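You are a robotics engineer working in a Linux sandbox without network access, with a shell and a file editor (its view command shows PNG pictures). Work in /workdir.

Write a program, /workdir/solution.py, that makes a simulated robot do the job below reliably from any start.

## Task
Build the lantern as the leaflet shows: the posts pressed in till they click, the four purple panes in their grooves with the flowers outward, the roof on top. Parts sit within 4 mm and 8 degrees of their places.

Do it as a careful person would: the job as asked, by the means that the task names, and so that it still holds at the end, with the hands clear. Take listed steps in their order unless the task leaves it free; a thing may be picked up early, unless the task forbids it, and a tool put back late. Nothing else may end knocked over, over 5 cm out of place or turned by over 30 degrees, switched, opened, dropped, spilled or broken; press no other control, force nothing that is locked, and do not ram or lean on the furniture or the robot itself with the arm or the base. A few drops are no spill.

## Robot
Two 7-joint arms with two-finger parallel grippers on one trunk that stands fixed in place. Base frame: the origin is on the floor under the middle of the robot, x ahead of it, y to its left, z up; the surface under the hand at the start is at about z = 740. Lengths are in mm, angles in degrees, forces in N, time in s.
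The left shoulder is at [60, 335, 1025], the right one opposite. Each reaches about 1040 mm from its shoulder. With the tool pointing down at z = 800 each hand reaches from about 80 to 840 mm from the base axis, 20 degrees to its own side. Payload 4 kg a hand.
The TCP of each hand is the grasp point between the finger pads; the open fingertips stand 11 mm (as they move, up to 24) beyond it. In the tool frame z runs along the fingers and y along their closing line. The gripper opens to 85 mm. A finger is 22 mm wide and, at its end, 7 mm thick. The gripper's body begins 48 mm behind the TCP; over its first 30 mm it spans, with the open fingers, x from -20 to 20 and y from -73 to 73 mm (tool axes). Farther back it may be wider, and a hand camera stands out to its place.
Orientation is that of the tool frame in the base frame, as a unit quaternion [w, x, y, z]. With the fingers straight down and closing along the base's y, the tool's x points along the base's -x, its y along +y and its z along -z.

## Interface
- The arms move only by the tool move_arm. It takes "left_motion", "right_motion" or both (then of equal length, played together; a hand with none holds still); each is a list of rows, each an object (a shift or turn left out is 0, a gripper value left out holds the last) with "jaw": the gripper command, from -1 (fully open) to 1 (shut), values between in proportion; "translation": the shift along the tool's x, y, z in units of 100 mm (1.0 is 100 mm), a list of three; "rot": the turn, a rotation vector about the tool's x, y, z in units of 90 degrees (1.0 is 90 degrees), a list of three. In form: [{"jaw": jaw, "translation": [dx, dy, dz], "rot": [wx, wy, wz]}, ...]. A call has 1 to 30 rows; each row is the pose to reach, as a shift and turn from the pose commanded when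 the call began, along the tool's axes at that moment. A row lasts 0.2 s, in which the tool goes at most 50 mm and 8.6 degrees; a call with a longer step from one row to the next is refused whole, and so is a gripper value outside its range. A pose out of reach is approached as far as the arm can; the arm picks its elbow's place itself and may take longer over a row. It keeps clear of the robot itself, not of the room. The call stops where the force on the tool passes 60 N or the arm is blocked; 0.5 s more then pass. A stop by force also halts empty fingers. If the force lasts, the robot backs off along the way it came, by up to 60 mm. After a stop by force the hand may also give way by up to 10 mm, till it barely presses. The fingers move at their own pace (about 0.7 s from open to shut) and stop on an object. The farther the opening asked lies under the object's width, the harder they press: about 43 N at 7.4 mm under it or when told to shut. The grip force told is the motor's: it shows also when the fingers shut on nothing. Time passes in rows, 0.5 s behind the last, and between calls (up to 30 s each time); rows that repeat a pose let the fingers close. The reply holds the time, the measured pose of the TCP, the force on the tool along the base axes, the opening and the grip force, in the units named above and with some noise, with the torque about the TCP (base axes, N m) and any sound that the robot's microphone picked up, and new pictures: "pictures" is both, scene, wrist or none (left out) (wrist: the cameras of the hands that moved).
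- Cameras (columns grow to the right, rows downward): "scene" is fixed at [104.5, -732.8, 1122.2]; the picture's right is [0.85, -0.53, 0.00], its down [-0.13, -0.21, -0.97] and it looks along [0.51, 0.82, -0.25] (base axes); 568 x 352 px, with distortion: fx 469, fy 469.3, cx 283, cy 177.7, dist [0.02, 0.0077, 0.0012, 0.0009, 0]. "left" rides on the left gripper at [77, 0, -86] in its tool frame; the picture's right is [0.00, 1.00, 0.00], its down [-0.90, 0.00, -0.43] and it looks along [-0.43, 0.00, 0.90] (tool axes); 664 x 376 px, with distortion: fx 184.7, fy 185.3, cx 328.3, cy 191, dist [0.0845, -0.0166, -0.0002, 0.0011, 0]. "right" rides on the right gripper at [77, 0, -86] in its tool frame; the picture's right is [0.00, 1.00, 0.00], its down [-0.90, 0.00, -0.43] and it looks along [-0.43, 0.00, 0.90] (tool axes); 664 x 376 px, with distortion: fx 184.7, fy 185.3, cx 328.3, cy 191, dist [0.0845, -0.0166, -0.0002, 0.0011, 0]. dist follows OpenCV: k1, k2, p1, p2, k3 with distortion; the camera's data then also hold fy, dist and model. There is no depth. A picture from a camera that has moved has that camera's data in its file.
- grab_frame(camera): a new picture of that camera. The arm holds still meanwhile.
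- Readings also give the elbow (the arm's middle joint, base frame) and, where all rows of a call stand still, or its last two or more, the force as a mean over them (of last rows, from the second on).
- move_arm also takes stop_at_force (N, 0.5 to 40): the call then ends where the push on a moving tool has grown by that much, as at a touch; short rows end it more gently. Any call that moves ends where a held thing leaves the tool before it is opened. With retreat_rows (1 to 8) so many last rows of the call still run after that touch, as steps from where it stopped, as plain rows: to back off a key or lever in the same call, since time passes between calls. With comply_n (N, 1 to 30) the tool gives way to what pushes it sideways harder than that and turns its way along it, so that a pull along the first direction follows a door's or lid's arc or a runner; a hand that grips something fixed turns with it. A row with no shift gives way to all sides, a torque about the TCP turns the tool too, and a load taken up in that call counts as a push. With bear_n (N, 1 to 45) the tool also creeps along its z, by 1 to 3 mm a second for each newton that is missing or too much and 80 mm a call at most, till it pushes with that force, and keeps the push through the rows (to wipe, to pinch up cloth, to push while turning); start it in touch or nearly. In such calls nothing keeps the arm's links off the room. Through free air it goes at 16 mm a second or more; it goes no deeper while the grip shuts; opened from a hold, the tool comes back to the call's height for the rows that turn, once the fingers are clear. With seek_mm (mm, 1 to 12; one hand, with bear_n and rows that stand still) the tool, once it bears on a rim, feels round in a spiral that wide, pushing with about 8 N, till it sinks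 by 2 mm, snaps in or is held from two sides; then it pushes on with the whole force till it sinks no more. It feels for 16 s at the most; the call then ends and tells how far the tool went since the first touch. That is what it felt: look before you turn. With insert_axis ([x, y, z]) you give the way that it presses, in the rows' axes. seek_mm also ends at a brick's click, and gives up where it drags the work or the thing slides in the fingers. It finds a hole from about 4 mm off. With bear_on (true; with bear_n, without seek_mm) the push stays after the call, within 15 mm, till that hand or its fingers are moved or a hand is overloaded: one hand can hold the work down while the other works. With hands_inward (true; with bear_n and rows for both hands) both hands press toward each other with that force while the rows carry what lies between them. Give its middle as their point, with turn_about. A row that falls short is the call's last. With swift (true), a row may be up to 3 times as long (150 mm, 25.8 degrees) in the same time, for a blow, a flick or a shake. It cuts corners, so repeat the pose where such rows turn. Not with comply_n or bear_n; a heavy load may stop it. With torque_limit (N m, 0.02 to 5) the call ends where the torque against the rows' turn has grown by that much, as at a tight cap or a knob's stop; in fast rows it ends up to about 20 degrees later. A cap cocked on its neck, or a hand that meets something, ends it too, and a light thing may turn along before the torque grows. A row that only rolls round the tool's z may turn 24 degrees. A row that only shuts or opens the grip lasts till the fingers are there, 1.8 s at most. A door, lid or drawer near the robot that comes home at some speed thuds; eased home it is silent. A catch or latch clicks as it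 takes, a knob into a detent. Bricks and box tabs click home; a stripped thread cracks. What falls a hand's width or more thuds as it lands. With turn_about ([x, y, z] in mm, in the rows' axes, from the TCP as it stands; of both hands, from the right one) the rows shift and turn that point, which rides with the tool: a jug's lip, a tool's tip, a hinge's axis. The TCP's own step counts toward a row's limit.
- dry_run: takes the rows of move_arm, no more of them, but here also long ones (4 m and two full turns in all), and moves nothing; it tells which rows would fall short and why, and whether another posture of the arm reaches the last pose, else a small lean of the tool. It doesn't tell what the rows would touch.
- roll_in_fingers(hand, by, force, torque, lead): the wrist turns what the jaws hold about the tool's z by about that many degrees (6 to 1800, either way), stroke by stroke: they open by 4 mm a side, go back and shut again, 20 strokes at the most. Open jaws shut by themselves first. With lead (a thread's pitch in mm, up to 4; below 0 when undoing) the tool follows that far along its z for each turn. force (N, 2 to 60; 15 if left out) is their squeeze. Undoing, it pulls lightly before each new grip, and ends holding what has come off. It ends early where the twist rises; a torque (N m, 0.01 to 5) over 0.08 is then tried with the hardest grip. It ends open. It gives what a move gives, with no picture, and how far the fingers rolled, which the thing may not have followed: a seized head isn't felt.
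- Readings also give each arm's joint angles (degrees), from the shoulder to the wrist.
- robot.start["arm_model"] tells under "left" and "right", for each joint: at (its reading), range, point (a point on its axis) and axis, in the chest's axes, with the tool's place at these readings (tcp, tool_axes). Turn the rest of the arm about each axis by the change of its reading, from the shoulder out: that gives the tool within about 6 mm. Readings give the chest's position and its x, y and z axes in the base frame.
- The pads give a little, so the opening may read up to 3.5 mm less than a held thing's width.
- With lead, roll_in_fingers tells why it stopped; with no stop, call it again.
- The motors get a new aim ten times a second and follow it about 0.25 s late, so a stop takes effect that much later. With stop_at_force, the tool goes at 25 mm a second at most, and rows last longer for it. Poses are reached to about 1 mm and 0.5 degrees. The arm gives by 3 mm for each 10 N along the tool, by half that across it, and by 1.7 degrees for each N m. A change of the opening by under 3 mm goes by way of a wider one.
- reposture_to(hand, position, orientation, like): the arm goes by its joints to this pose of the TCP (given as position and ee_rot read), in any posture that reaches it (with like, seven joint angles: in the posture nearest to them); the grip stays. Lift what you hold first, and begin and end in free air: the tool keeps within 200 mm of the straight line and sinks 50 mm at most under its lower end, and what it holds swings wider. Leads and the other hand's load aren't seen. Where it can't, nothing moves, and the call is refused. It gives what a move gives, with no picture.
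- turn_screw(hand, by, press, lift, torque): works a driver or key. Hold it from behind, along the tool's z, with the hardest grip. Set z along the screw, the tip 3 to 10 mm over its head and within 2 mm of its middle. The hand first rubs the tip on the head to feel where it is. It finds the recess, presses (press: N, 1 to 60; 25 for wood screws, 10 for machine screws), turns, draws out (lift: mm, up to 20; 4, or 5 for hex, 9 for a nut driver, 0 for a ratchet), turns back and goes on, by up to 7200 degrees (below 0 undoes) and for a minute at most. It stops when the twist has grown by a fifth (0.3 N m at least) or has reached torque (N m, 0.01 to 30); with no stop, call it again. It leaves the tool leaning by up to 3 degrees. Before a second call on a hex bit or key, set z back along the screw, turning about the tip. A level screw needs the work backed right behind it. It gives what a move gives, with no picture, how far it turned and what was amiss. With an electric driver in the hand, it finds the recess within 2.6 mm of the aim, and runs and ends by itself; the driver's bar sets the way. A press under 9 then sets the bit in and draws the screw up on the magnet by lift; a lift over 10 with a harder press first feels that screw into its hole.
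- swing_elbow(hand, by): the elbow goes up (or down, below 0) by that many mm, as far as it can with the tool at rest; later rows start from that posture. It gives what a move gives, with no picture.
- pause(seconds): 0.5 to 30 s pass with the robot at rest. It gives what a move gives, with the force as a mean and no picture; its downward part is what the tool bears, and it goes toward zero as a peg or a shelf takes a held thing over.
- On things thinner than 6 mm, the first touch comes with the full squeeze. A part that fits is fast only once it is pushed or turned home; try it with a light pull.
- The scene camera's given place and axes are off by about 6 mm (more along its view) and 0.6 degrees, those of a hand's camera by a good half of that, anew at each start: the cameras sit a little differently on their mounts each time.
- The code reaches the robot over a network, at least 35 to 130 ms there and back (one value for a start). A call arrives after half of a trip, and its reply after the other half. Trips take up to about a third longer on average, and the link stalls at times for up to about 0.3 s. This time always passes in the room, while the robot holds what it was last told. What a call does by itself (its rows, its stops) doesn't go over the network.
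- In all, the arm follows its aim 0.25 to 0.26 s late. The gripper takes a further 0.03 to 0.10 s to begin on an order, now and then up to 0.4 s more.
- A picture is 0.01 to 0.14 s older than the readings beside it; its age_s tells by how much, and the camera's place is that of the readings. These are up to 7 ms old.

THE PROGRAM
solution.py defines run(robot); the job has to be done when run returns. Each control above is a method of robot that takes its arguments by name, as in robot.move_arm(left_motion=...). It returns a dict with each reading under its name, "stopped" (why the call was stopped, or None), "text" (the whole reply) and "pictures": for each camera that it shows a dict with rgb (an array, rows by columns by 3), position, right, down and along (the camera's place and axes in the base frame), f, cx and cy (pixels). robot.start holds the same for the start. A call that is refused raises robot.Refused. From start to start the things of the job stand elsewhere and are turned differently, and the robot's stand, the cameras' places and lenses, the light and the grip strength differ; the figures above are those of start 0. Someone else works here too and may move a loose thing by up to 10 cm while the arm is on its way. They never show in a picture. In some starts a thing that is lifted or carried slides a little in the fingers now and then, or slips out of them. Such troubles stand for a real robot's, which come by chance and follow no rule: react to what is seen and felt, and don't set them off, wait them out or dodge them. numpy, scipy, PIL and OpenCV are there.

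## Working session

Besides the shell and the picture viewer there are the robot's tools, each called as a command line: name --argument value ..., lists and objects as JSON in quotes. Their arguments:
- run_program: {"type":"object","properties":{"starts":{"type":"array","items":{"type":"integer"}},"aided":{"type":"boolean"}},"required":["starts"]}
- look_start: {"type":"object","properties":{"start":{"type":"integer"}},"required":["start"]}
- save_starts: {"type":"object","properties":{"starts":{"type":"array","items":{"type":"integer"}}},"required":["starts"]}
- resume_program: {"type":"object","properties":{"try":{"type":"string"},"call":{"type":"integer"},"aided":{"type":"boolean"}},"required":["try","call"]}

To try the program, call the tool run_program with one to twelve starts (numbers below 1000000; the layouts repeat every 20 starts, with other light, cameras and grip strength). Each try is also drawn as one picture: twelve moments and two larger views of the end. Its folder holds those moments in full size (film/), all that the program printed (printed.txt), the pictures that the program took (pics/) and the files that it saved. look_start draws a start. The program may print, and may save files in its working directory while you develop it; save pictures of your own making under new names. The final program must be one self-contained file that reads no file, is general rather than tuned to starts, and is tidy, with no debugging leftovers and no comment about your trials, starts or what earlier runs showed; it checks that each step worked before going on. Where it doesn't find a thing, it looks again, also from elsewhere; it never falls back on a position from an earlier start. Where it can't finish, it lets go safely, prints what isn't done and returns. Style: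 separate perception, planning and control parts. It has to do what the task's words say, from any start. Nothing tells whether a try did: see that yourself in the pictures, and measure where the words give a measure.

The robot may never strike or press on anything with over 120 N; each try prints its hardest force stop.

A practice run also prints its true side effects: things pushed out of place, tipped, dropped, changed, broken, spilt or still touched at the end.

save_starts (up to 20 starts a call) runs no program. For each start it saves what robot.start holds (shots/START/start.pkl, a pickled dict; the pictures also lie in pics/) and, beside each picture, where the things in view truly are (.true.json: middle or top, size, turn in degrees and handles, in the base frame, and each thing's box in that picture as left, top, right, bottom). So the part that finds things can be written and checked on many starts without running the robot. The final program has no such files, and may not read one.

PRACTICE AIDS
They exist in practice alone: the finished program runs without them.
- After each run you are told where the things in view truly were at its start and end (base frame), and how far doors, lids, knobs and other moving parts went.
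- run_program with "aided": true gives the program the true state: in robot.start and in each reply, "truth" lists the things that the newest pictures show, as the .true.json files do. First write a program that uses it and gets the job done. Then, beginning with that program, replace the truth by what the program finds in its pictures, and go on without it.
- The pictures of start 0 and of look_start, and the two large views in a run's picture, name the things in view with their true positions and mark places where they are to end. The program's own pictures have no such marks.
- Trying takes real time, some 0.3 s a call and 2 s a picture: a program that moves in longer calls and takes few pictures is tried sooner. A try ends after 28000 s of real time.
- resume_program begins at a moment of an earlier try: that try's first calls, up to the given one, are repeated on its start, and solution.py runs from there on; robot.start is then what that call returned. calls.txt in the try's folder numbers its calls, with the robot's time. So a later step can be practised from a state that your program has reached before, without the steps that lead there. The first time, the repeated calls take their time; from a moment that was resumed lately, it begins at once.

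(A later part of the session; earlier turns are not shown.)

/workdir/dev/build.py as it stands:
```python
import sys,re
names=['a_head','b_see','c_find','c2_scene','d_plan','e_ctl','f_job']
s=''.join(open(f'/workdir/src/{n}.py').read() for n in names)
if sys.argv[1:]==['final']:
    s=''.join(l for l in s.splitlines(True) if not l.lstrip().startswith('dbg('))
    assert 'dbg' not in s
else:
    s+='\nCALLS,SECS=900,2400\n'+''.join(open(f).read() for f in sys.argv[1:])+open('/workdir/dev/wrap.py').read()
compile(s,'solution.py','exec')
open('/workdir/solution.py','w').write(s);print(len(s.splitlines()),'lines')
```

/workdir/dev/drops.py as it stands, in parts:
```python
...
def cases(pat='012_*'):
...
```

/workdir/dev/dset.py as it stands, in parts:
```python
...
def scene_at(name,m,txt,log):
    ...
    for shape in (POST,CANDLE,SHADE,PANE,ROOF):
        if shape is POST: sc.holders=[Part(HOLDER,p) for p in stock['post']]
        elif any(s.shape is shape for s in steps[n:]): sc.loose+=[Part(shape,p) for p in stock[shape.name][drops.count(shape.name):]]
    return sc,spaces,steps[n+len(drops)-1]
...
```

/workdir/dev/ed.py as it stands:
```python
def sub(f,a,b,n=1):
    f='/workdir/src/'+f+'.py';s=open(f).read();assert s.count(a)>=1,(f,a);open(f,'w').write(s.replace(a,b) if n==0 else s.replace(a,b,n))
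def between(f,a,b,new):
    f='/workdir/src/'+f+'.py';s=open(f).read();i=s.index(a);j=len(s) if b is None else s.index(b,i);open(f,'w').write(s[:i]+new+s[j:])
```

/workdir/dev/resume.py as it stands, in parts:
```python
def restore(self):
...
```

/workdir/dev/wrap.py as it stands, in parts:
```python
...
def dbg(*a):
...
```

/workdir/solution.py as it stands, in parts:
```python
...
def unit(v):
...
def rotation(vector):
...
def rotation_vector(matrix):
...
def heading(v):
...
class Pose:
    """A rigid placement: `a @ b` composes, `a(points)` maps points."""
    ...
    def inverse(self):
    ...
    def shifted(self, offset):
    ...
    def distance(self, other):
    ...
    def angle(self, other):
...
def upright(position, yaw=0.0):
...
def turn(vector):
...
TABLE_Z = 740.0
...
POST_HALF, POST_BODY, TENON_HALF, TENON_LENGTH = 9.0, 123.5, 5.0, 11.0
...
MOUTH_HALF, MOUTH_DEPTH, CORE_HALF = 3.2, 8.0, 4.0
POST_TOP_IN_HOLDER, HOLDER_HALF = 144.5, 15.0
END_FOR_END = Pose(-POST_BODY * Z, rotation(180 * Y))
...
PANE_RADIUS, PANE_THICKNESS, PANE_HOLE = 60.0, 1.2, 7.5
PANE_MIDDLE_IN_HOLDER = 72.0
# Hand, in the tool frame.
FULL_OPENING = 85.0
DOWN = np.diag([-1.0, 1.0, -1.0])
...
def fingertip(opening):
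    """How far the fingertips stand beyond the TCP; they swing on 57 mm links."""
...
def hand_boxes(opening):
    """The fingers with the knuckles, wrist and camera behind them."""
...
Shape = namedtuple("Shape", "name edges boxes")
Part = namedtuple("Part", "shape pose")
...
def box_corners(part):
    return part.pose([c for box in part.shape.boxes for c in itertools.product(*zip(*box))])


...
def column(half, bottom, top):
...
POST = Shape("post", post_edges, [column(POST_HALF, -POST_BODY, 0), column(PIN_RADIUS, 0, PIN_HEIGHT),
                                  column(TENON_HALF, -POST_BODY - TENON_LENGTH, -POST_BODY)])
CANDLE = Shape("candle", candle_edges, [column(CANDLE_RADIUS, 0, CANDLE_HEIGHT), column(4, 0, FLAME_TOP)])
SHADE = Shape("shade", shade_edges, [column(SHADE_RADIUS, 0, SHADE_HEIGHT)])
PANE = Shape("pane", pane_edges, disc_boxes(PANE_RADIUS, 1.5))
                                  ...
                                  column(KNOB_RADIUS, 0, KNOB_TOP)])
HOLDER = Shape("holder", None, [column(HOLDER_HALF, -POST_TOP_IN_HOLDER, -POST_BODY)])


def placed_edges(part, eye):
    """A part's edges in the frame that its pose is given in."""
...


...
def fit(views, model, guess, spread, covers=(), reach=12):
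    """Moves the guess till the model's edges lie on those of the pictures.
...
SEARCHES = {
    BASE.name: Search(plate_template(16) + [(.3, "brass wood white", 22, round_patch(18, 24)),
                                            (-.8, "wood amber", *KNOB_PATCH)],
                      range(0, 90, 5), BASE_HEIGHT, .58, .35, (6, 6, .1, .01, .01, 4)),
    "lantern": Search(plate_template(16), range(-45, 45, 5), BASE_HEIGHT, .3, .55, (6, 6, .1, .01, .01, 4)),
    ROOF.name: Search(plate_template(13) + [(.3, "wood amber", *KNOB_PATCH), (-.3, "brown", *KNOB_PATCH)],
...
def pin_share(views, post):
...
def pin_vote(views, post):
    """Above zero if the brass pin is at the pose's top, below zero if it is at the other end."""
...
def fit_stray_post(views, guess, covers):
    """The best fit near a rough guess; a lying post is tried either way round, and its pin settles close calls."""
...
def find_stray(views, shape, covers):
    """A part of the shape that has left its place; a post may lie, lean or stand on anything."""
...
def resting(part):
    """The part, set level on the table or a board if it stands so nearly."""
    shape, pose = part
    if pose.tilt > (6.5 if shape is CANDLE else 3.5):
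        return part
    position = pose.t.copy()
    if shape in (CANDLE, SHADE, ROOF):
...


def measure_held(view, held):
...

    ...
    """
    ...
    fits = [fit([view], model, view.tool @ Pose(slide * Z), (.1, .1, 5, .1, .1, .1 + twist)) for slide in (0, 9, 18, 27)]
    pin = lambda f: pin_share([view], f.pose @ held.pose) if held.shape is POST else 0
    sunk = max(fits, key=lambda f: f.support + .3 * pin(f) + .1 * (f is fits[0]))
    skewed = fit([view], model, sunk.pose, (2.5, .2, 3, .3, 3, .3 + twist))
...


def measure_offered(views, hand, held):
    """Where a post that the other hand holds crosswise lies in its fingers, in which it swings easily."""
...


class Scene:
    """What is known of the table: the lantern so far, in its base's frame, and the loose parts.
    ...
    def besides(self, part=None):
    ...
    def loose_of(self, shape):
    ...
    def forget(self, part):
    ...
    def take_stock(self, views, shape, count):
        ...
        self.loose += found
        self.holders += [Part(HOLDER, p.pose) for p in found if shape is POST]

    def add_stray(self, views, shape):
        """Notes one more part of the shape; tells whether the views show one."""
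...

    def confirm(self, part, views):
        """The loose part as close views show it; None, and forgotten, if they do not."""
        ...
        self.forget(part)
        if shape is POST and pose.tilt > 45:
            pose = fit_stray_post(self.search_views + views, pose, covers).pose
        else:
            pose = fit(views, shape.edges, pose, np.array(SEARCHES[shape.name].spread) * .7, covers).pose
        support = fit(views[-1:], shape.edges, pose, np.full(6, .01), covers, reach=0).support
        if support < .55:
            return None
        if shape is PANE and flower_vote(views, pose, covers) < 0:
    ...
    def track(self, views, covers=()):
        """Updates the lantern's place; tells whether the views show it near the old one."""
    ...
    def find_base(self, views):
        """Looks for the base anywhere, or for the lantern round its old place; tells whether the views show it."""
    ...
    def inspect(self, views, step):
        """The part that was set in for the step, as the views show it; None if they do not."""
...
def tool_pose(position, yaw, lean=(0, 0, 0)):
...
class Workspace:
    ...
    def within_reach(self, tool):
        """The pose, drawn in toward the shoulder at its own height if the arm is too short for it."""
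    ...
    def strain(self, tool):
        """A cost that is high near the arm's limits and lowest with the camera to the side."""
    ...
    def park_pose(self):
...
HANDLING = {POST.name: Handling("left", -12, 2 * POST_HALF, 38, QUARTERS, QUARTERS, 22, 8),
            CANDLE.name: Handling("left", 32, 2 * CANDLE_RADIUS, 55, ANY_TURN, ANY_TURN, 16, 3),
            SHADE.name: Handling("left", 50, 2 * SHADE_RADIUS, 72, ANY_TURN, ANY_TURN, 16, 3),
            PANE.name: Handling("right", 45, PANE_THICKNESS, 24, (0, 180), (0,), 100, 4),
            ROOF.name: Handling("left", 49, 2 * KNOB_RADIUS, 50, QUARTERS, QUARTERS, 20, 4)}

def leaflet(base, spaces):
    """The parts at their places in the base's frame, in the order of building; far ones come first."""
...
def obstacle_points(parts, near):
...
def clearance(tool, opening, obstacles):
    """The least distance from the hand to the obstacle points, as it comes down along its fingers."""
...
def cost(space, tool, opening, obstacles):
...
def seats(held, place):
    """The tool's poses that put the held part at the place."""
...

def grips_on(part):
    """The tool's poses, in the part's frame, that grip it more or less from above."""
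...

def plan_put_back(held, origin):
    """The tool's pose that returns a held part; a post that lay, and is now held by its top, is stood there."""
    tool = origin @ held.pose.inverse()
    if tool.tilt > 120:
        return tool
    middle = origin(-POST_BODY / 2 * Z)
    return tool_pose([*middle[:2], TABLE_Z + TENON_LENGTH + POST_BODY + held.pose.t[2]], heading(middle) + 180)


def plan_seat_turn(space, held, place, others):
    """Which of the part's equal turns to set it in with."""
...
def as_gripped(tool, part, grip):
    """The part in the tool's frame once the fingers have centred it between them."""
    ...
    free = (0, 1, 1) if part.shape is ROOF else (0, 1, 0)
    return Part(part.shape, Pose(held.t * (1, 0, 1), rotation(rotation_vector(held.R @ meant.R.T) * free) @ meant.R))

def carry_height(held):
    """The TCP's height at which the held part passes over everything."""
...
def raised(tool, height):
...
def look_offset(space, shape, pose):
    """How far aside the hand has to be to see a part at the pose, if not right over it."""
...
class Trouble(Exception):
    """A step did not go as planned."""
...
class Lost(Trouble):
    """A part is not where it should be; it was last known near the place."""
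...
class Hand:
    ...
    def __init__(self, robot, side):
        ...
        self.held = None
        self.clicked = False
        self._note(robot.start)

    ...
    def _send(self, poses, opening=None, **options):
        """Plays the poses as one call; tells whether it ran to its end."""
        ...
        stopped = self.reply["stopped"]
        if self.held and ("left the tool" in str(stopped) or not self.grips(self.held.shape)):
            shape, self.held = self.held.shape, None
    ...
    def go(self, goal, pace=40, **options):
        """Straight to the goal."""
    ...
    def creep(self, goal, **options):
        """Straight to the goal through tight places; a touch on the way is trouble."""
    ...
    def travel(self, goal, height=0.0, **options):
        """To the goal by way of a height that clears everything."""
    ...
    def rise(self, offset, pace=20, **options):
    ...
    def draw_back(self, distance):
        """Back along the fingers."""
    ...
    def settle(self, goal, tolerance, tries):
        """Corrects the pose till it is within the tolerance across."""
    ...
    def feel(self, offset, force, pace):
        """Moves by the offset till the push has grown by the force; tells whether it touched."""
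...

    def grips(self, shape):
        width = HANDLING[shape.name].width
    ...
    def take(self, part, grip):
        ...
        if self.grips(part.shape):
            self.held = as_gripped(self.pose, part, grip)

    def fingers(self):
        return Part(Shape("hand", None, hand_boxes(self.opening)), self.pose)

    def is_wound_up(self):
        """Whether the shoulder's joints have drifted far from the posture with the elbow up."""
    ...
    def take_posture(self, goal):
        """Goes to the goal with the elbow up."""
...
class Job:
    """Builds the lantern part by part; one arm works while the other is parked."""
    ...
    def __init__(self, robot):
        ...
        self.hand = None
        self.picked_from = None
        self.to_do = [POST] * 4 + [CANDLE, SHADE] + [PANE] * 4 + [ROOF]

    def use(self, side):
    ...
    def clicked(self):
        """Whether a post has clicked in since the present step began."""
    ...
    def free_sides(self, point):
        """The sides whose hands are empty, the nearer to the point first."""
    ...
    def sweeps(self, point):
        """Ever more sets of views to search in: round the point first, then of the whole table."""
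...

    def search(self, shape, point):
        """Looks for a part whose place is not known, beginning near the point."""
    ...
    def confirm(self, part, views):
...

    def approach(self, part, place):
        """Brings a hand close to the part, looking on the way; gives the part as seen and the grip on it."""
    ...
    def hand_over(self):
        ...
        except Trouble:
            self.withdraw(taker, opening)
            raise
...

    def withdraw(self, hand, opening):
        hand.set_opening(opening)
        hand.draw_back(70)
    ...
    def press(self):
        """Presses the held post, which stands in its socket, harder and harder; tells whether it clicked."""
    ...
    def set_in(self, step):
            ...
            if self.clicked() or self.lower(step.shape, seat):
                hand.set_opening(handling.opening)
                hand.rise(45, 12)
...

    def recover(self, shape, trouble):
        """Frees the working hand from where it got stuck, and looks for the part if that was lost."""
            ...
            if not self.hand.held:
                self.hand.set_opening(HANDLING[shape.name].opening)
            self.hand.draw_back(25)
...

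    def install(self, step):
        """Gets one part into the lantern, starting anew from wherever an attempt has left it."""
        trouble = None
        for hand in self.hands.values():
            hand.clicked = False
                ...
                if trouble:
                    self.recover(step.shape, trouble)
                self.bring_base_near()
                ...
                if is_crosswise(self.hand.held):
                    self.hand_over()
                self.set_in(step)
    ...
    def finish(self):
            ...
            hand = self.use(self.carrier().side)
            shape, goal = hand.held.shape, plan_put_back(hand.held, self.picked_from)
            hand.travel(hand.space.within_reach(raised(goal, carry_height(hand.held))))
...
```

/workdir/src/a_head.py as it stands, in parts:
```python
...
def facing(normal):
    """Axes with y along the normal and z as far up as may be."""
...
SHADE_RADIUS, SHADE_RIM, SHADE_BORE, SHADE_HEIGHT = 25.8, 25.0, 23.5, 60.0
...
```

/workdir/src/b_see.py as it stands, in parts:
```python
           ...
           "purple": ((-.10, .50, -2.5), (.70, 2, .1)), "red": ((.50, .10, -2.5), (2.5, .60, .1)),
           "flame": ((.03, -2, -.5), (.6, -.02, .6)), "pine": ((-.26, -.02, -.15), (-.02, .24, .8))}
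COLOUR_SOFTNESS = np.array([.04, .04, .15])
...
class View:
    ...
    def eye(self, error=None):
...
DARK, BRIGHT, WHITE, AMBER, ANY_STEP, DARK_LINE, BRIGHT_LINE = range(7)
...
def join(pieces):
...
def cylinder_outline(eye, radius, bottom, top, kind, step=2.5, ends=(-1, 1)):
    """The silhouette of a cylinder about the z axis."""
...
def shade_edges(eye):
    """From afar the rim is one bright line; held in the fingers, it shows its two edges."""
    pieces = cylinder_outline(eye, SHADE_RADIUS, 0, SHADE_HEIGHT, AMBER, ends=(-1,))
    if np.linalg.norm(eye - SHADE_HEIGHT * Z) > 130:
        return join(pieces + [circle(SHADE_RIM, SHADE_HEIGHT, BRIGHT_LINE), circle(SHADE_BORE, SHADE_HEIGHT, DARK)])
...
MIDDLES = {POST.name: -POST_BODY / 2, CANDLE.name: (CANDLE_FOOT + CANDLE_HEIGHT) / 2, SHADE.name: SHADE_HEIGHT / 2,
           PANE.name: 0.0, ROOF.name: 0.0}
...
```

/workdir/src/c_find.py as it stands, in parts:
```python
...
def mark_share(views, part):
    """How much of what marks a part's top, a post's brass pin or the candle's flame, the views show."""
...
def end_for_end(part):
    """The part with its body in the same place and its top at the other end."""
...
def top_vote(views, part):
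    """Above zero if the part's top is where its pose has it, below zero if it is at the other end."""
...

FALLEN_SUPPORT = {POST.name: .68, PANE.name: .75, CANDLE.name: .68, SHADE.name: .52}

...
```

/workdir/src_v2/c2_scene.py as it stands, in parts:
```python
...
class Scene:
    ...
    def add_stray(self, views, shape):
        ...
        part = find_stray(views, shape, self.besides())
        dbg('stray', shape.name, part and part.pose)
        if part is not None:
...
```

```bash
cd /workdir/dev; cat > e5.py <<'EOF'
from ed import *
sub('b_see','"flame": ((.03, -2, -.5), (.6, -.02, .6))','"flame": ((-.12, -2, -.4), (.2, -.08, .6))')
sub('b_see','''    pieces = cylinder_outline(eye, SHADE_RADIUS, 0, SHADE_HEIGHT, AMBER, ends=(-1,))
''','''    if eye[2] < SHADE_HEIGHT + 40:
        return join(cylinder_outline(eye, SHADE_RADIUS, 0, SHADE_HEIGHT, AMBER))
    pieces = cylinder_outline(eye, SHADE_RADIUS, 0, SHADE_HEIGHT, AMBER, ends=(-1,))
''')
EOF
python3 e5.py; python3 t32.py '026_*' | cut -c1-70; grep -l "find_stray" *.py; cat drops.py fallen.py | head -50; grep -l DROP ../runs/*/dbg.txt | cut -d/ -f3 | cut -d_ -f1 | uniq -c
```

```text
2 130 candle 1 d1.8 t135/133 sup0.81 vote0.04 [-17.  17.  40.] [-14.  
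2 140 shade 1 d1.0 t7/6 sup0.81 vote0.00 3.1s
8 101 candle 1 d0.9 t0/0 sup0.86 vote0.65 [ -1. -18. -11.] [-13.  15. 
8 114 shade 1 d0.6 t0/180 sup0.91 vote0.00 0.5s
9 93 candle 1 d1.3 t93/90 sup0.72 vote0.73 [-4. -9. 29.] [ -2.   3. -2
9 103 shade 1 d1.2 t8/8 sup0.80 vote0.00 3.2s
11 98 candle 1 d0.7 t1/0 sup0.90 vote0.84 [  3. -24.  -5.] [-11.   8. 
11 110 shade 1 d1.0 t93/90 sup0.84 vote0.00 3.9s
12 92 candle 1 d1.2 t1/0 sup0.90 vote0.90 [  0. -22.   2.] [-17.  22. 
12 102 shade 1 d1.4 t6/7 sup0.80 vote0.00 2.3s
13 93 candle 1 d1.1 t2/0 sup0.92 vote0.94 [  2. -24.  12.] [-19.  24. 
13 103 shade 1 d0.5 t0/180 sup0.93 vote0.00 0.5s
14 90 candle 1 d2.7 t88/90 sup0.76 vote0.70 [ -1. -13.  31.] [ -2.  -0
14 100 shade 1 d0.7 t7/7 sup0.83 vote0.00 3.1s
16 87 candle 1 d0.9 t2/0 sup0.96 vote0.78 [ -2. -18.  11.] [-16.  14. 
16 97 shade 1 d3.7 t109/62 sup0.84 vote0.00 5.0s
17 98 candle 1 d1.2 t93/90 sup0.84 vote0.50 [-7. -4.  2.] [ -7.  18. -
17 108 shade 1 d0.3 t0/0 sup0.89 vote0.00 0.7s
18 95 candle 1 d1.0 t93/90 sup0.74 vote1.00 [  1. -19.  11.] [ -2.   9
18 108 shade 1 d3.4 t87/90 sup0.86 vote0.00 5.5s
19 93 candle 1 d1.0 t5/0 sup0.86 vote1.00 [  3. -25.  -2.] [-14.  13. 
19 103 shade 1 d1.8 t97/83 sup0.78 vote0.00 4.4s
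e3.py
e4.py
final_v1.py
final_v2.py
t32.py
from off import *
import off
load_src(*ALL); from off import *
off.dbg=lambda *a:None
def cases(pat='012_*'):
    for run in sorted(glob.glob('/workdir/runs/'+pat)):
        name=run.split('/')[-1]
        if not os.path.exists(run+'/log.pkl'): continue
        log,V,txt=job_run(name)
        m=re.search(r'calibrated left \(\[(.*?)\] y(.*?) t',txt)
        base=upright(np.array(m.group(1).split(),float),float(m.group(2)))
        for n in calls(txt,'SURVEYED'):
            vs=[V[i] for i in sorted(V) if i<=n][-5:]
            T=[]
            for v in vs:
                for t in v.truth or []:
                    if 'post' in t['name'] and not any(np.linalg.norm(np.subtract(t['centre'],u['centre']))<3 for u in T): T.append(t)
            yield name,n,vs,base,T
if __name__=='__main__':
    for name,n,vs,base,T in cases():
        print(name,n,[(t['name'],np.round(t['centre']).tolist(),t.get('tilt'),t.get('yaw')) for t in T])
    print(T[0])
END_FOR_END = Pose(-POST_BODY * Z, rotation(180 * Y))


def fallen_post_edges(eye):
    """A post seen from its side shows both its ends and its tenon."""
    pieces = [post_edges(eye)] + prism_outline(eye, POST_HALF, -1, 0, ANY_STEP, 2.0, ends=(1,))
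    return join(pieces + prism_outline(eye, TENON_HALF, -POST_BODY - TENON_LENGTH, -POST_BODY, ANY_STEP, 2.0, ends=(-1,)))


def groove_guesses(view, covers):
    """Poses of lying posts that would explain the picture's thin dark lines on pale wood."""
    filled = cv2.morphologyEx(view.rgb, cv2.MORPH_CLOSE, np.ones((5, 5)))
    depth = 1 - (view.rgb[..., 1] + 8) / (filled[..., 1] + 8)
    marks = depth * view.likeness(filled, "pine wood") * view.open_area(covers) > .1
    lines, guesses = cv2.HoughLinesP(np.uint8(marks), 1, np.pi / 180, 25, minLineLength=25, maxLineGap=4), []
    for ends in np.reshape([] if lines is None else lines, (-1, 2, 2)):
        a, b = view.cast(ends, TABLE_Z + 26)
        middle = upright((a + b) / 2 - POST_HALF * Z, heading(a - b))
        flanks = [middle(grid_in_box((-35, y, POST_HALF), (35, y, POST_HALF), 7)) for y in (-5, 5)]
        if 80 < np.linalg.norm(a - b) < 150 and min(colour_share([view], f, "pine wood") for f in flanks) > .6:
            guesses.append(middle @ Pose(POST_BODY / 2 * X, rotation(90 * Y)))
    return guesses


def pin_vote(views, post):
    """Above zero if the brass pin is at the top of the pose, below zero if it is at the other end."""
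    pin = grid_in_box((-1, -1, 3), (1, 1, 7), 2)
    return colour_share(views, post(pin), "brass") - colour_share(views, (post @ END_FOR_END)(pin), "brass")
     10 012
      6 013
     11 018
     11 026
```

```bash
cd /workdir/dev; grep -v ">>" ../runs/021_*/dbg.txt | cut -c1-170 | head -20; cat > e6.py <<'EOF'
from ed import *
sub('c_find','SHADE.name: .52}','SHADE.name: .65}')
sub('b_see','''HOLDER = Shape("holder", None, [column(HOLDER_HALF, -POST_TOP_IN_HOLDER, -POST_BODY)])''',
'''HOLDERS = {POST.name: Shape("holder", None, [column(15, -POST_TOP_IN_HOLDER, -POST_BODY)]),
           PANE.name: Shape("holder", None, [((-36, -7, -PANE_MIDDLE_IN_HOLDER), (36, 7, -44))])}''')
sub('a_head','POST_TOP_IN_HOLDER, HOLDER_HALF = 144.5, 15.0','POST_TOP_IN_HOLDER = 144.5')
# ---------- scene
sub('c2_scene','''    pin = lambda f: pin_share([view], f.pose @ held.pose) if held.shape is POST else 0
''','''    pin = lambda f: mark_share([view], Part(POST, f.pose @ held.pose)) if held.shape is POST else 0
''')
between('c2_scene','def measure_offered(','class Scene:','''def measure_offered(own_view, views, hand, held):
    """Where a part that a hand holds crosswise lies in its fingers, in which it swings easily; None if unseen.

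    A pane faces that hand's own camera; anything else is seen better by the other hand's.
    """
    if held.shape is PANE:
        views, covers, shape = [own_view], [], PANE._replace(edges=fallen_pane_edges)
    else:
        covers, shape = [hand], held.shape
    model = lambda eye: placed_edges(Part(shape, held.pose), eye)
    fits = [fit(views, model, hand.pose @ turn(swing * Y), (5, 1.5, 3, 2, 6, 2), covers) for swing in range(-20, 21, 10)]
    best = max(fits, key=lambda f: f.support)
    part = Part(held.shape, best.pose @ held.pose)
    dbg('  offered', (hand.pose.inverse() @ best.pose).t, rotation_vector((hand.pose.inverse() @ best.pose).R), np.array([f.support for f in fits]), top_vote(views, part))
    if best.support < .5:
        return None
    return Part(held.shape, hand.pose.inverse() @ (part if top_vote(views, part) > -.1 else end_for_end(part)).pose)


''')
sub('c2_scene','''[Part(HOLDER, p.pose) for p in found if shape is POST]''','''[Part(HOLDERS[shape.name], p.pose) for p in found if shape.name in HOLDERS]''')
between('c2_scene','    def add_stray(','        dbg(\'stray\'','''    def add_stray(self, views, step):
        """Notes one more part for the step, which may even have dropped into its place; tells whether one is seen."""
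        if self.built and not self.track(views):
            self.find_base(views)
        shape = step.shape
        part = find_stray(views, shape, self.besides()) or self.inspect(views, step)
''')
sub('c2_scene','''        if shape is POST and pose.tilt > 45:
            pose = fit_stray_post(self.search_views + views, pose, covers).pose
        else:
            pose = fit(views, shape.edges, pose, np.array(SEARCHES[shape.name].spread) * .7, covers).pose
        support = fit(views[-1:], shape.edges, pose, np.full(6, .01), covers, reach=0).support
        dbg('  confirm', shape.name, pose, support, pin_vote(views, pose) if shape is POST else '')
''','''        model = shape.edges
        if pose.tilt > (4 if shape is PANE else 25):
            views = self.search_views + views
            pose = fit_fallen(views, part, covers)[1].pose
            model = fallen_pane_edges if shape is PANE else model
        else:
            pose = fit(views, model, pose, np.array(SEARCHES[shape.name].spread) * .7, covers).pose
        support = fit(views[-1:], model, pose, np.full(6, .01), covers, reach=0).support
        dbg('  confirm', shape.name, pose, support, top_vote(views, Part(shape, pose)))
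''')
sub('c2_scene','''    shape, pose = part
    if pose.tilt > (6.5''','''    shape, pose = part
    if shape is PANE:
        pose = Pose(pose.t, facing(pose.R[:, 1]))
    if pose.tilt > (6.5''')
sub('c2_scene','''        return part
    position =''','''        return Part(shape, pose)
    position =''')
# ---------- planning
between('d_plan','def grips_on(part):','def plan_put_back(','''def top_grips(shape, turns=(0,)):
    """The tool's poses, in a part's frame, that hold it for setting in; a pane has them at any turn of its rim."""
    handling = HANDLING[shape.name]
    return [turn(b * Y) @ upright(handling.grip * Z, a) @ Pose(R=DOWN) for a in handling.grip_turns for b in turns]


def crosswise_grips(shape):
    """The tool's poses, in a part's frame, that pick it up lying.

    A pane is pinched between its hole and its rim by the lower corners of the leaning fingertips.
    """
    handling = HANDLING[shape.name]
    if shape is PANE:
        between = Pose((PANE_HOLE + PANE_RADIUS) / 2 * Z, rotation(90 * X))
        corner = Pose(PINCH_DEPTH * Z, rotation(PINCH_LEAN * Y)) @ Pose((FINGER_HALF_WIDTH, 0, -fingertip(PINCH.width)))
        return [turn(b * Y) @ turn(face * Z) @ between @ turn(flip * Z) @ corner
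                for b in ANY_TURN for face in (0, 180) for flip in (0, 180)]
    across = turn(90 * Y) @ Pose((5 - fingertip(handling.width)) * Z)
    return [upright(height * Z, a) @ across @ turn(flip * Z)
            for height in CROSSWISE_HEIGHTS.get(shape.name, ()) for a in handling.grip_turns for flip in (0, 180)]


def grips_on(part):
    """Those grips on a part that come more or less from above."""
    grips = top_grips(part.shape, ANY_TURN if part.shape is PANE and part.pose.tilt > 1 else (0,))
    return [grip for grip in grips + crosswise_grips(part.shape) if (part.pose @ grip).tilt > 125]


def is_crosswise(held):
    return abs(held.pose.R[2, 1]) > .5 if held.shape is PANE else abs(held.pose.R[2, 2]) < .5


def in_hand(shape, pose):
    """The part at a pose in the tool's frame; of a pane held by its rim, the top is toward the wrist."""
    held = Part(shape, pose)
    if shape is PANE and not is_crosswise(held):
        return Part(shape, Pose(pose.t, DOWN @ facing(DOWN @ pose.R[:, 1])))
    return held


def jaws_for(held):
    if held.shape is PANE and is_crosswise(held):
        return PINCH
    return Jaws(HANDLING[held.shape.name].width, HANDLING[held.shape.name].opening, 0)


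def seat_strain(space, shape, grip, place):
    return min(map(space.strain, seats(in_hand(shape, grip.inverse()), place)))


def plan_pick(spaces, part, place, others, tried=()):
    """The arm, and the tool's pose in the part's frame, that suit both picking the part up and setting it in.

    Poses of the tool that were tried in vain are avoided.
    """
    usual, obstacles = HANDLING[part.shape.name].side, obstacle_points(others, part.pose.t)

    def total(choice):
        side, grip = choice
        tool, held = part.pose @ grip, Part(part.shape, grip.inverse())
        if not is_crosswise(held):
            later = seat_strain(spaces[side], part.shape, grip, place) + 10 * (side != usual)
        elif part.shape is PANE:
            later = 15 + 3 * (side == usual) + 40 * abs(tool.R[2, 1])
        else:
            later = abs(grip.t[2] - MIDDLES[part.shape.name]) / 30 + 3 * (side == usual)
        again = sum(tool.distance(old) < 25 and tool.angle(old) < 40 for old in tried)
        return cost(spaces[side], tool, jaws_for(held).opening, obstacles) + (180 - tool.tilt) / 5 + later + 15 * again

    return min(itertools.product(spaces, grips_on(part)), key=total, default=(None, None))


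def has_room(spaces, part, place, others):
    """Whether a hand gets at the part without touching the others."""
    _, grip = plan_pick(spaces, part, place, others)
    return grip is not None and clearance(part.pose @ grip, jaws_for(Part(part.shape, grip.inverse())).opening,
                                          obstacle_points(others, part.pose.t)) > 1


def before(grip, shape):
    """The grip, drawn back along the fingers till they are just clear of the part."""
    return grip @ Pose((box_corners(Part(shape, grip.inverse()))[:, 2].min() - 34) * Z)


def plan_hand_over(giver, taker, held, place):
    """The giving tool's pose and the taker's grip on the part.

    The hands meet in front of the robot and lean alike, the taker's camera ahead.
    """
    fingers = obstacle_points([hand_part(Pose(), jaws_for(held).width)], np.zeros(3))

    def offer(grip):
        other = held.pose @ grip
        down, across = unit(Z + other.R[:, 2]), unit(Z - other.R[:, 2]) * taker.sign
        axes = np.array([np.cross(down, across), across, -down])
        return Pose(MEETING_PLACE - axes @ other.t / 2, axes)

    def total(grip):
        tool = offer(grip)
        other = tool @ held.pose @ grip
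        return (giver.strain(tool) + cost(taker, other, HANDLING[held.shape.name].opening, tool(fingers))
                + seat_strain(taker, held.shape, grip, place) - 10 * other.R[0, 0])

    grip = min(top_grips(held.shape, ANY_TURN if held.shape is PANE else (0,)), key=total)
    return offer(grip), grip


''')
between('d_plan','def plan_put_back(','def plan_seat_turn(','''def plan_put_back(held, origin):
    """The tool's pose that returns a held part; one that lay, and is now held by its top, is stood there."""
    tool = origin @ held.pose.inverse()
    if tool.tilt > 120:
        return tool
    middle = origin(MIDDLES[held.shape.name] * Z)
    return tool_pose([*middle[:2], TABLE_Z + box_corners(held)[:, 2].max()], heading(middle) + 180)


''')
sub('d_plan','''    return Part(part.shape, Pose(held.t * (1, 0, 1), rotation(rotation_vector(held.R @ meant.R.T) * free) @ meant.R))''',
'''    twist = rotation(rotation_vector(held.R @ meant.R.T) * free)
    return in_hand(part.shape, Pose((held.t[0], meant.t[1], held.t[2]), twist @ meant.R))''')
sub('d_plan','''def leaflet(''','''# A part that lies is gripped crosswise, at one of these heights of its own, and passed to the other hand.
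CROSSWISE_HEIGHTS = {POST.name: range(-110, -61, 8), CANDLE.name: (11,), SHADE.name: (15,)}
MEETING_PLACE = np.array([430.0, 0.0, 1020.0])

# The width of what the fingers hold, the opening that goes over it, and the one that is asked for to hold it.
Jaws = namedtuple("Jaws", "width opening shut")
PINCH, PINCH_LEAN, PINCH_DEPTH = Jaws(54, 60.5, 48), 25, 4


def leaflet(''')
sub('a_head','FULL_OPENING = 85.0','FULL_OPENING, FINGER_HALF_WIDTH = 85.0, 11.0')
sub('b_see','''def placed_edges(''','''def hand_part(tool, opening):
    return Part(Shape("hand", None, hand_boxes(opening)), tool)


def placed_edges(''')
# ---------- control
sub('e_ctl','not self.grips(self.held.shape))','not self.grips(self.held))')
between('e_ctl','    def grips(self','    def is_wound_up(','''    def grips(self, held):
        width = jaws_for(held).width
        return max(width - 4, width / 2) < self.opening < width + 3

    def set_opening(self, opening):
        self.held = None
        self._send([self.pose] * 3, opening)

    def reach_for(self, goal):
        """Moves in to the goal, or nearly."""
        try:
            self.creep(goal)
            self.settle(goal, 1.0, 2)
        except Trouble:
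            if self.pose.distance(goal) > 7:
                raise
            self.draw_back(1.5)

    def dip_to(self, goal):
        """Moves in to the goal exactly, and over the last bit by a light touch."""
        self.creep(goal @ Pose(-10 * Z))
        self.settle(goal @ Pose(-10 * Z), .4, 4)
        self.feel(goal.t - self.pose.t, 2, .8)

    def take(self, part, grip):
        """Moves in to the grip and shuts the fingers; the part is held if they stop at its width."""
        jaws = jaws_for(Part(part.shape, grip.inverse()))
        (self.dip_to if jaws is PINCH else self.reach_for)(part.pose @ grip)
        self.set_opening(jaws.shut)
        dbg('grip', self.pose, (part.pose @ grip).inverse()(self.pose.t), self.opening, self.force)
        held = as_gripped(self.pose, part, grip)
        self.held = held if self.grips(held) else None

''')
# ---------- job
sub('f_job','''        self.picked_from = None
''','''        self.picked_from = None
        self.tried = []
''')
between('f_job','    def search(self','    def confirm(','''    def search(self, step, point):
        """Looks for a part whose place is not known, beginning near the point."""
        if not any(self.scene.add_stray(views, step) for views in self.sweeps(point)):
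            raise Trouble(f"a {step.shape.name} was not found")

''')
between('f_job','    def approach(self','    def withdraw(','''    def plan_grip(self, spaces, part, place):
        side, grip = plan_pick(spaces, part, place, self.scene.besides(part), self.tried)
        if grip is None:
            raise Trouble(f"the {part.shape.name} lies so that it cannot be gripped")
        return side, grip, jaws_for(Part(part.shape, grip.inverse()))

    def approach(self, part, place):
        """Brings a hand close to the part, looking on the way; gives the part as seen and the grip on it."""
        side, grip, jaws = self.plan_grip(self.spaces, part, place)
        hand = self.use(side)
        over = lambda tool: hand.space.within_reach(raised(tool, carry_height(None)))
        lookout = over((part.pose @ before(grip, part.shape)).shifted(look_offset(hand.space, *part)))
        views = [hand.travel(lookout, opening=jaws.opening, picture=True)]
        part = self.confirm(part, views)
        for _ in range(3):
            _, grip, jaws = self.plan_grip({side: hand.space}, part, place)
            ready = part.pose @ before(grip, part.shape)
            hand.travel(over(ready), opening=jaws.opening)
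            self.tried.append(part.pose @ grip)
            views.append(hand.creep(ready, picture=True))
            if part.shape is not PANE or jaws is PINCH:
                part = self.confirm(part, views)
            if (part.pose @ grip).angle(ready) < 20:
                return part, grip
        raise Trouble(f"the views do not agree on how the {part.shape.name} lies")

    def pick(self, step):
        """Picks up a part for the step; a post that has dropped into its socket is pressed in instead."""
        scene, place = self.scene, self.scene.base @ step.pose
        if not scene.loose_of(step.shape):
            self.search(step, place.t)
        parts = scene.loose_of(step.shape)
        part = next((p for p in parts if has_room(self.spaces, p, place, scene.besides(p))), parts[0])
        part, grip = self.approach(part, place)
        hand = self.hand
        hand.take(part, grip)
        scene.forget(part)
        if not hand.held:
            raise Lost(f"the fingers missed the {part.shape.name}", part.pose.t)
        self.picked_from = hand.pose @ hand.held.pose
        if step.shape is POST and part.pose.distance(place) < 8:
            self.press()
        if is_crosswise(hand.held):
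            hand.rise(25, 5)
        elif not self.clicked():
            hand.go(hand.space.within_reach(hand.pose @ Pose(-25 * Z)), 10)

    def hand_over(self, step):
        """Passes a part that was picked up lying to the other hand, which takes it by its top."""
        giver, shape, opening = self.hand, step.shape, HANDLING[step.shape.name].opening
        taker = self.hands[self.free_sides(giver.pose.t)[0]]
        offer, grip = plan_hand_over(giver.space, taker.space, giver.held, self.scene.base @ step.pose)
        dbg('offer', offer, offer @ giver.held.pose @ grip)
        own_view, views = giver.travel(offer, 1010, picture=True), []
        offered = lambda: giver.pose @ giver.held.pose
        try:
            taker.take_posture(taker.space.park_pose())
            for move, stand_off in ((taker.go, Pose(-110 * Z)), (taker.creep, Pose(-55 * Z))):
                views.append(move(offered() @ grip @ stand_off, opening=opening, picture=True))
                seen = measure_offered(own_view, views, hand_part(giver.pose, giver.opening), giver.held)
                if seen and seen.pose.angle(giver.held.pose) > 90:
                    giver.held = seen
                    raise Trouble(f"the {shape.name} is offered by its wrong end")
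                giver.held = seen or giver.held
            if seen:
                taker.creep(offered() @ before(grip, shape))
                taker.take(Part(shape, offered()), grip)
            if not taker.held:
                raise Trouble(f"the other hand did not get the {shape.name}")
        except Trouble:
            self.withdraw(taker, opening)
            raise
        self.hand = taker
        self.withdraw(giver, jaws_for(giver.held).opening)

''')
between('f_job','    def recover(self','    def install(','''    def recover(self, step, trouble):
        """Frees the working hand from where it got stuck, and looks for the part if that was lost."""
        if self.hand:
            if not self.hand.held:
                self.hand.let_go()
            self.hand.draw_back(25)
        if isinstance(trouble, Lost):
            self.search(step, trouble.place)

''')
sub('f_job','self.recover(step.shape, trouble)','self.recover(step, trouble)')
sub('f_job','self.hand_over()','self.hand_over(step)')
sub('f_job','''        trouble = None
        for hand in''','''        trouble, self.tried = None, []
        for hand in''')
# the hand remembers the opening that frees what it last gripped
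sub('e_ctl','''        self.clicked = False
''','''        self.jaws = Jaws(0, FULL_OPENING, 0)
        self.clicked = False
''')
sub('e_ctl','''        jaws = jaws_for(Part(part.shape, grip.inverse()))
        (self.dip_to if jaws is PINCH else self.reach_for)(part.pose @ grip)
        self.set_opening(jaws.shut)
''','''        self.jaws = jaws_for(Part(part.shape, grip.inverse()))
        (self.dip_to if self.jaws is PINCH else self.reach_for)(part.pose @ grip)
        self._send([self.pose] * 3, self.jaws.shut)
''')
sub('e_ctl','''        self.held = held if self.grips(held) else None
''','''        self.held = held if self.is_gripping() else None
''')
sub('e_ctl','''        held = as_gripped(self.pose, part, grip)
        self.held = held if self.is_gripping() else None
''','''        if self.is_gripping():
            self.held = as_gripped(self.pose, part, grip)
''')
between('e_ctl','    def grips(self','    def reach_for(','''    def is_gripping(self):
        return max(self.jaws.width - 4, self.jaws.width / 2) < self.opening < self.jaws.width + 3

    def let_go(self):
        """Opens just wide enough for what the fingers last gripped."""
        self.held = None
        if self.opening < self.jaws.opening - 3:
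            self._send([self.pose] * 3, self.jaws.opening)

''')
sub('e_ctl','not self.grips(self.held))','not self.is_gripping())')
sub('f_job','self.withdraw(taker, opening)','self.withdraw(taker)')
sub('f_job','self.withdraw(giver, jaws_for(giver.held).opening)','self.withdraw(giver)')
sub('f_job','''    def withdraw(self, hand, opening):
        hand.set_opening(opening)''','''    def withdraw(self, hand):
        hand.let_go()''')
sub('f_job','hand.set_opening(handling.opening)','hand.let_go()')
sub('f_job','''            shape, goal = hand.held.shape, plan_put_back(''','''            goal = plan_put_back(''')
sub('f_job','hand.set_opening(HANDLING[shape.name].opening)','hand.let_go()')
sub('e_ctl','Jaws(0, FULL_OPENING, 0)','Jaws(0, 0, 0)')
EOF
python3 e6.py; grep -n "set_opening\|\.fingers()\|HOLDER\b\|pin_vote" ../src/*.py; python3 build.py; python3 -m pyflakes ../solution.py
```

```text
[0 350] case 018_start0:135
[0 350] {'name': 'purple pane', 'centre': [448.0, -81.0, 750.0], 'size': [120.0, 120.0, 1.0], 'yaw': -43.0, 'tilt': 9, 'foot_top_z': [739.0, 761.0]}
[4 367] ([448.7 -80.4 748.6] y-0.2 t94.6) [-0.09 -0.08  0.99] 0.94
[4 367] grip ([418.2 -64.1 770.4] y61.1 t148.4) 24.92 0.66
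[10 379] [ 0.07 -0.01 12.04] 60.7
[11 383] felt True [-0.93 -0.41 -3.46] [-0.3 -0.8  0.8]
[12 384] shut 55.9 0.7 [ 0.15 -0.65  1.89] [-1.03 -0.61 -2.86] [[448.0, -80.0, 750.0], [500.0, -269.0, 812.0], [573.0, -249.0, 812.0], [638.0, -288.0, 812.0]]
[13 386] shut 52.5 12.4 [-0.33 -1.59  3.91] [-1.03 -1.11 -2.06] [[448.0, -80.0, 750.0], [500.0, -269.0, 812.0], [573.0, -249.0, 812.0], [638.0, -288.0, 812.0]]
[14 388] up 52.5 [([449.0, -79.0, 763.0], 8), ([500.0, -269.0, 812.0], 90), ([573.0, -249.0, 812.0], 90), ([638.0, -288.0, 812.0], 90)]
[15 390] up 52.5 [([449.0, -81.0, 913.0], 8), ([500.0, -269.0, 812.0], 90), ([573.0, -249.0, 812.0], 90), ([638.0, -288.0, 812.0], 90)]
[16 395] up 52.5 [([449.0, -81.0, 913.0], 8), ([500.0, -269.0, 812.0], 90), ([573.0, -249.0, 812.0], 90), ([638.0, -288.0, 812.0], 90)]
[16 395] calls 16 wall 42 cpu 1
../src/a_head.py:134:POST_TOP_IN_HOLDER = 144.5
../src/a_head.py:145:PANE_MIDDLE_IN_HOLDER = 72.0
../src/b_see.py:299:HOLDERS = {POST.name: Shape("holder", None, [column(15, -POST_TOP_IN_HOLDER, -POST_BODY)]),
../src/b_see.py:300:           PANE.name: Shape("holder", None, [((-36, -7, -PANE_MIDDLE_IN_HOLDER), (36, 7, -44))])}
../src/c_find.py:91:                      + [(.6, "brass", POST_TOP_IN_HOLDER + 4, round_patch(0, CELL + .1)),
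../src/c_find.py:93:                      [0], POST_TOP_IN_HOLDER, .7, .6, (3, 3, .3, .1, .1, 15)),
../src/c_find.py:101:    PANE.name: Search([(weight, colours, PANE_MIDDLE_IN_HOLDER + h, chord(h)) for h in (-36, -18, 10, 36, 52)
../src/c_find.py:103:                      + [(-.4, "purple red", PANE_MIDDLE_IN_HOLDER + 66, chord(30))],
../src/c_find.py:104:                      range(0, 180, 6), PANE_MIDDLE_IN_HOLDER, .1, .58, (5, 4, .5, .7, .01, 4))}
2019 lines
python3.13: No module named pyflakes
```

```bash
cd /workdir/dev; cat > e7.py <<'EOF'
from ed import *
sub('e_ctl','self.jaws = Jaws(0, 0, 0)','self.jaws = None')
sub('e_ctl','''        """Opens just wide enough for what the fingers last gripped."""
        self.held = None
        if self.opening < self.jaws.opening - 3:
            self._send([self.pose] * 3, self.jaws.opening)
''','''        """Opens fingers that have shut on a part, just wide enough for it."""
        jaws, self.jaws, self.held = self.jaws, None, None
        if jaws:
            self._send([self.pose] * 3, jaws.opening)
''')
sub('e_ctl','''        self.jaws = jaws_for(Part(part.shape, grip.inverse()))
        (self.dip_to if self.jaws is PINCH else self.reach_for)(part.pose @ grip)
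        self._send([self.pose] * 3, self.jaws.shut)
''','''        jaws = jaws_for(Part(part.shape, grip.inverse()))
        (self.dip_to if jaws is PINCH else self.reach_for)(part.pose @ grip)
        self.jaws = jaws
        self._send([self.pose] * 3, jaws.shut)
''')
EOF
python3 e7.py; cat > lint.py <<'EOF'
import ast,builtins,sys,symtable
src=open('/workdir/solution.py').read();top=symtable.symtable(src,'s','exec')
G={s.get_name() for s in top.get_symbols() if s.is_assigned() or s.is_imported() or s.is_namespace()}
used=set()
def walk(t):
    for s in t.get_symbols():
        if s.is_referenced() and (s.is_global() or t is top):
            used.add(s.get_name())
            if s.get_name() not in G and not hasattr(builtins,s.get_name()): print('undefined',s.get_name(),t.get_name())
        if t is not top and s.is_local() and not s.is_referenced() and not s.is_parameter() and s.get_name() not in ('_',) and t.get_type()=='function' and not any(s.get_name() in c.get_identifiers() for c in t.get_children()): print('unused local',s.get_name(),t.get_name())
    for c in t.get_children(): walk(c)
walk(top);print('unused',sorted(G-used))
tree=ast.parse(src);attrs={n.attr for n in ast.walk(tree) if isinstance(n,ast.Attribute)}
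print('unused methods',[f.name for c in ast.walk(tree) if isinstance(c,ast.ClassDef) for f in c.body if isinstance(f,ast.FunctionDef) and f.name not in attrs and not f.name.startswith('__')])
print('long',[i+1 for i,l in enumerate(src.splitlines()) if len(l)>120])
EOF
python3 build.py final; python3 lint.py
cat > t33.py <<'EOF'
from drops import *
np.set_printoptions(precision=1,suppress=True,linewidth=200)
old={};exec(open('final_v2.py').read(),old)
for pat in ('012_*','013_*'):
  for name,n,vs,base,T in cases(pat):
    res=[]
    for ns in (old,off.__dict__):
        cov=[ns['Part'](ns['BASE'],base)];out=[]
        for _ in range(4):
            p=ns['find_stray'](vs,ns['POST'],cov)
            if p is None: break
            cov.append(p);t=min(T,key=lambda t:np.linalg.norm(t['centre']-p.pose(-63*Z)))
            out.append(f"{np.linalg.norm(t['centre']-p.pose(-63*Z)):.1f}/{p.pose.tilt-t['tilt']:.0f}")
        res.append(' '.join(sorted(out)))
    print(name,n,len(T),' || '.join(res),flush=True)
EOF
timeout 500 python3 t33.py
cat > xp2.py <<'EOF'

def _build(self):
    s,steps=restore(self)
    self.search(steps[0],np.array(s['at']))
    self.install(steps[0])
Job.build=_build
EOF
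python3 mkstate.py '018_*' '026_*'; python3 build.py state.py resume.py xp2.py
```

```text
1964 lines
unused local points learn_table
unused local e edge_slopes
unused local pose misfit
unused local points layers
unused local maps layers
unused local ahead discs_behind
unused local axes blob_guesses
unused local model fit_fallen
unused local spread fit_fallen
unused local known find_fallen
unused local guess_from find_fallen
unused local covers measure_offered
unused local model measure_offered
unused local between crosswise_grips
unused local corner crosswise_grips
unused local across crosswise_grips
unused local obstacles plan_seat_turn
unused local hand look_from
unused ['BOARD_HALF', 'RING_RADIUS', 'run']
unused methods []
long [832, 874, 967, 991, 1164, 1166]
012_start0 26 5 0.6/-0 1.0/0 1.4/0 1.4/0 || 0.7/0 1.1/0 1.4/0 1.8/0
012_start0 39 5 0.6/-0 0.8/0 1.6/-0 1.8/1 || 0.6/-0 0.9/0 1.5/0 1.6/-1
66
2043 lines
```

```bash
uptime; nproc; ps aux --sort=-%cpu | head -5 | cut -c1-150; cd /workdir; wc -l solution.py src/*; tail -50 solution.py | head -12
```

```text
 10:13:47 up 16:49,  0 users,  load average: 0.00, 0.01, 0.19
2
USER       PID %CPU %MEM    VSZ   RSS TTY      STAT START   TIME COMMAND
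root         1  0.3  0.3  66704 13808 ?        S<Ll Dec22   4:02 /process_api --firecracker-init --addr 0.0.0.0:2024 --max-ws-buffer-size 32768 --bloc
root      8405  0.2  0.0      0     0 ?        I    09:25   0:05 [kdamond.0]
root        43  0.0  0.0      0     0 ?        SN   Dec22   0:05 [khugepaged]
  2043 solution.py
   176 src/a_head.py
   456 src/b_see.py
   160 src/c2_scene.py
   305 src/c_find.py
   348 src/d_plan.py
   184 src/e_ctl.py
   352 src/f_job.py
  4024 total
    for shape in (POST,CANDLE,SHADE,PANE,ROOF):
        poses=[upright(p[:3],p[3]) for p in s['stock'][shape.name]]
        if shape is POST: sc.holders=[Part(HOLDER,p) for p in poses]
        elif shape in self.to_do: sc.loose+=[Part(shape,p) for p in poses[s['drops'].count(shape.name):]]
    self.hand=self.hands[s['side']]
    return s,steps[n:]
def truth(reply,name): return [t for t in reply.get('truth') or [] if name in t['name']]

def _build(self):
    s,steps=restore(self)
    self.search(steps[0],np.array(s['at']))
    self.install(steps[0])
```

resume_program --try "018_start0" --call 135 --aided true

```text
start 0: the program ran to its end; ended at 350 s after 0 calls; force stops 0; side effects: none; picture: runs/028_start0/film.png
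truly, at the start (base frame, mm): lantern base middle [542.0, 14.0, 751.0], turned -49.0 degrees; battery candle middle [382.0, 110.0, 760.0], turned -68.0 degrees; amber shade middle [611.0, 491.0, 778.0], turned 146.0 degrees; purple pane middle [434.0, -230.0, 812.0], turned -98.0 degrees; purple pane middle [500.0, -269.0, 812.0], turned -98.0 degrees; purple pane middle [573.0, -249.0, 812.0], turned -98.0 degrees; purple pane middle [638.0, -288.0, 812.0], turned -98.0 degrees; lantern roof middle [643.0, 267.0, 771.0], turned -5.0 degrees; grooved post middle [414.0, 372.0, 821.0], turned -97.0 degrees; grooved post middle [405.0, 297.0, 821.0], turned -97.0 degrees; grooved post middle [489.0, 363.0, 821.0], turned -97.0 degrees; grooved post middle [480.0, 288.0, 821.0], turned -97.0 degrees; pane board middle [542.0, -297.0, 754.0], turned -98.0 degrees; post board middle [536.0, 377.0, 750.0], turned -97.0 degrees; lantern leaflet middle [870.0, -34.0, 873.0], turned -85.0 degrees
truly, at the end (base frame, mm): lantern base middle [542.0, 12.0, 751.0], turned -49.0 degrees; battery candle middle [541.0, 13.0, 778.0], turned -75.0 degrees; amber shade middle [542.0, 12.0, 788.0], turned 97.0 degrees; purple pane middle [448.0, -81.0, 750.0], turned -43.0 degrees; purple pane middle [500.0, -269.0, 812.0], turned -98.0 degrees; purple pane middle [573.0, -249.0, 812.0], turned -98.0 degrees; purple pane middle [638.0, -288.0, 812.0], turned -98.0 degrees; lantern roof middle [643.0, 267.0, 771.0], turned -5.0 degrees; grooved post middle [536.0, -79.0, 818.0], turned -139.0 degrees; grooved post middle [633.0, 7.0, 818.0], turned -139.0 degrees; grooved post middle [451.0, 18.0, 818.0], turned -138.0 degrees; grooved post middle [547.0, 103.0, 818.0], turned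 -139.0 degrees; pane board middle [542.0, -297.0, 754.0], turned -98.0 degrees; post board middle [536.0, 377.0, 750.0], turned -97.0 degrees
Traceback (most recent call last):
  File "solution.py", line 2039, in run
    try: _run(p)
         ~~~~^^^
  File "solution.py", line 1975, in run
    stage()
    ~~~~~^^
  File "solution.py", line 2003, in _build
    s,steps=restore(self)
            ~~~~~~~^^^^^^
  File "solution.py", line 1996, in restore
    if shape is POST: sc.holders=[Part(HOLDER,p) for p in poses]
                                       ^^^^^^
NameError: name 'HOLDER' is not defined. Did you mean: 'HOLDERS'?
```

```bash
cd /workdir/dev; python3 - <<'EOF'
for f in ('resume.py','dset.py'):
    s=open(f).read()
    s=s.replace("if shape is POST: sc.holders=[Part(HOLDER,p) for p in poses]\n        elif shape in self.to_do","if shape.name in HOLDERS: sc.holders+=[Part(HOLDERS[shape.name],p) for p in poses]\n        if shape in self.to_do")
    s=s.replace("if shape is POST: sc.holders=[Part(HOLDER,p) for p in stock['post']]\n        elif any","if shape.name in HOLDERS: sc.holders+=[Part(HOLDERS[shape.name],p) for p in stock[shape.name]]\n        if any")
    open(f,'w').write(s)
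EOF
grep -n HOLDER resume.py dset.py | cut -c1-120; python3 build.py state.py resume.py xp2.py
```

```text
resume.py:11:        if shape.name in HOLDERS: sc.holders+=[Part(HOLDERS[shape.name],p) for p in poses]
dset.py:13:        if shape.name in HOLDERS: sc.holders+=[Part(HOLDERS[shape.name],p) for p in stock[shape.name]]
2043 lines
```

resume_program --try "018_start0" --call 135 --aided true

```text
start 0: the program ran to its end; ended at 460 s after 37 calls; force stops 0; side effects: none; picture: runs/029_start0/film.png
truly, at the start (base frame, mm): lantern base middle [542.0, 14.0, 751.0], turned -49.0 degrees; battery candle middle [382.0, 110.0, 760.0], turned -68.0 degrees; amber shade middle [611.0, 491.0, 778.0], turned 146.0 degrees; purple pane middle [434.0, -230.0, 812.0], turned -98.0 degrees; purple pane middle [500.0, -269.0, 812.0], turned -98.0 degrees; purple pane middle [573.0, -249.0, 812.0], turned -98.0 degrees; purple pane middle [638.0, -288.0, 812.0], turned -98.0 degrees; lantern roof middle [643.0, 267.0, 771.0], turned -5.0 degrees; grooved post middle [414.0, 372.0, 821.0], turned -97.0 degrees; grooved post middle [405.0, 297.0, 821.0], turned -97.0 degrees; grooved post middle [489.0, 363.0, 821.0], turned -97.0 degrees; grooved post middle [480.0, 288.0, 821.0], turned -97.0 degrees; pane board middle [542.0, -297.0, 754.0], turned -98.0 degrees; post board middle [536.0, 377.0, 750.0], turned -97.0 degrees; lantern leaflet middle [870.0, -34.0, 873.0], turned -85.0 degrees
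truly, at the end (base frame, mm): lantern base middle [542.0, 13.0, 751.0], turned -49.0 degrees; battery candle middle [542.0, 13.0, 778.0], turned -75.0 degrees; amber shade middle [543.0, 13.0, 788.0], turned 97.0 degrees; purple pane middle [592.0, 55.0, 818.0], turned -48.0 degrees; purple pane middle [500.0, -269.0, 812.0], turned -98.0 degrees; purple pane middle [573.0, -249.0, 812.0], turned -98.0 degrees; purple pane middle [638.0, -288.0, 812.0], turned -98.0 degrees; lantern roof middle [643.0, 267.0, 771.0], turned -5.0 degrees; grooved post middle [536.0, -78.0, 818.0], turned -139.0 degrees; grooved post middle [633.0, 7.0, 818.0], turned -139.0 degrees; grooved post middle [451.0, 19.0, 818.0], turned -138.0 degrees; grooved post middle [548.0, 104.0, 818.0], turned -139.0 degrees; post board middle [536.0, 377.0, 750.0], turned -97.0 degrees; pane board middle [542.0, -297.0, 754.0], turned -98.0 degrees
Not done; not yet in the lantern: pane, pane, pane, roof.
```

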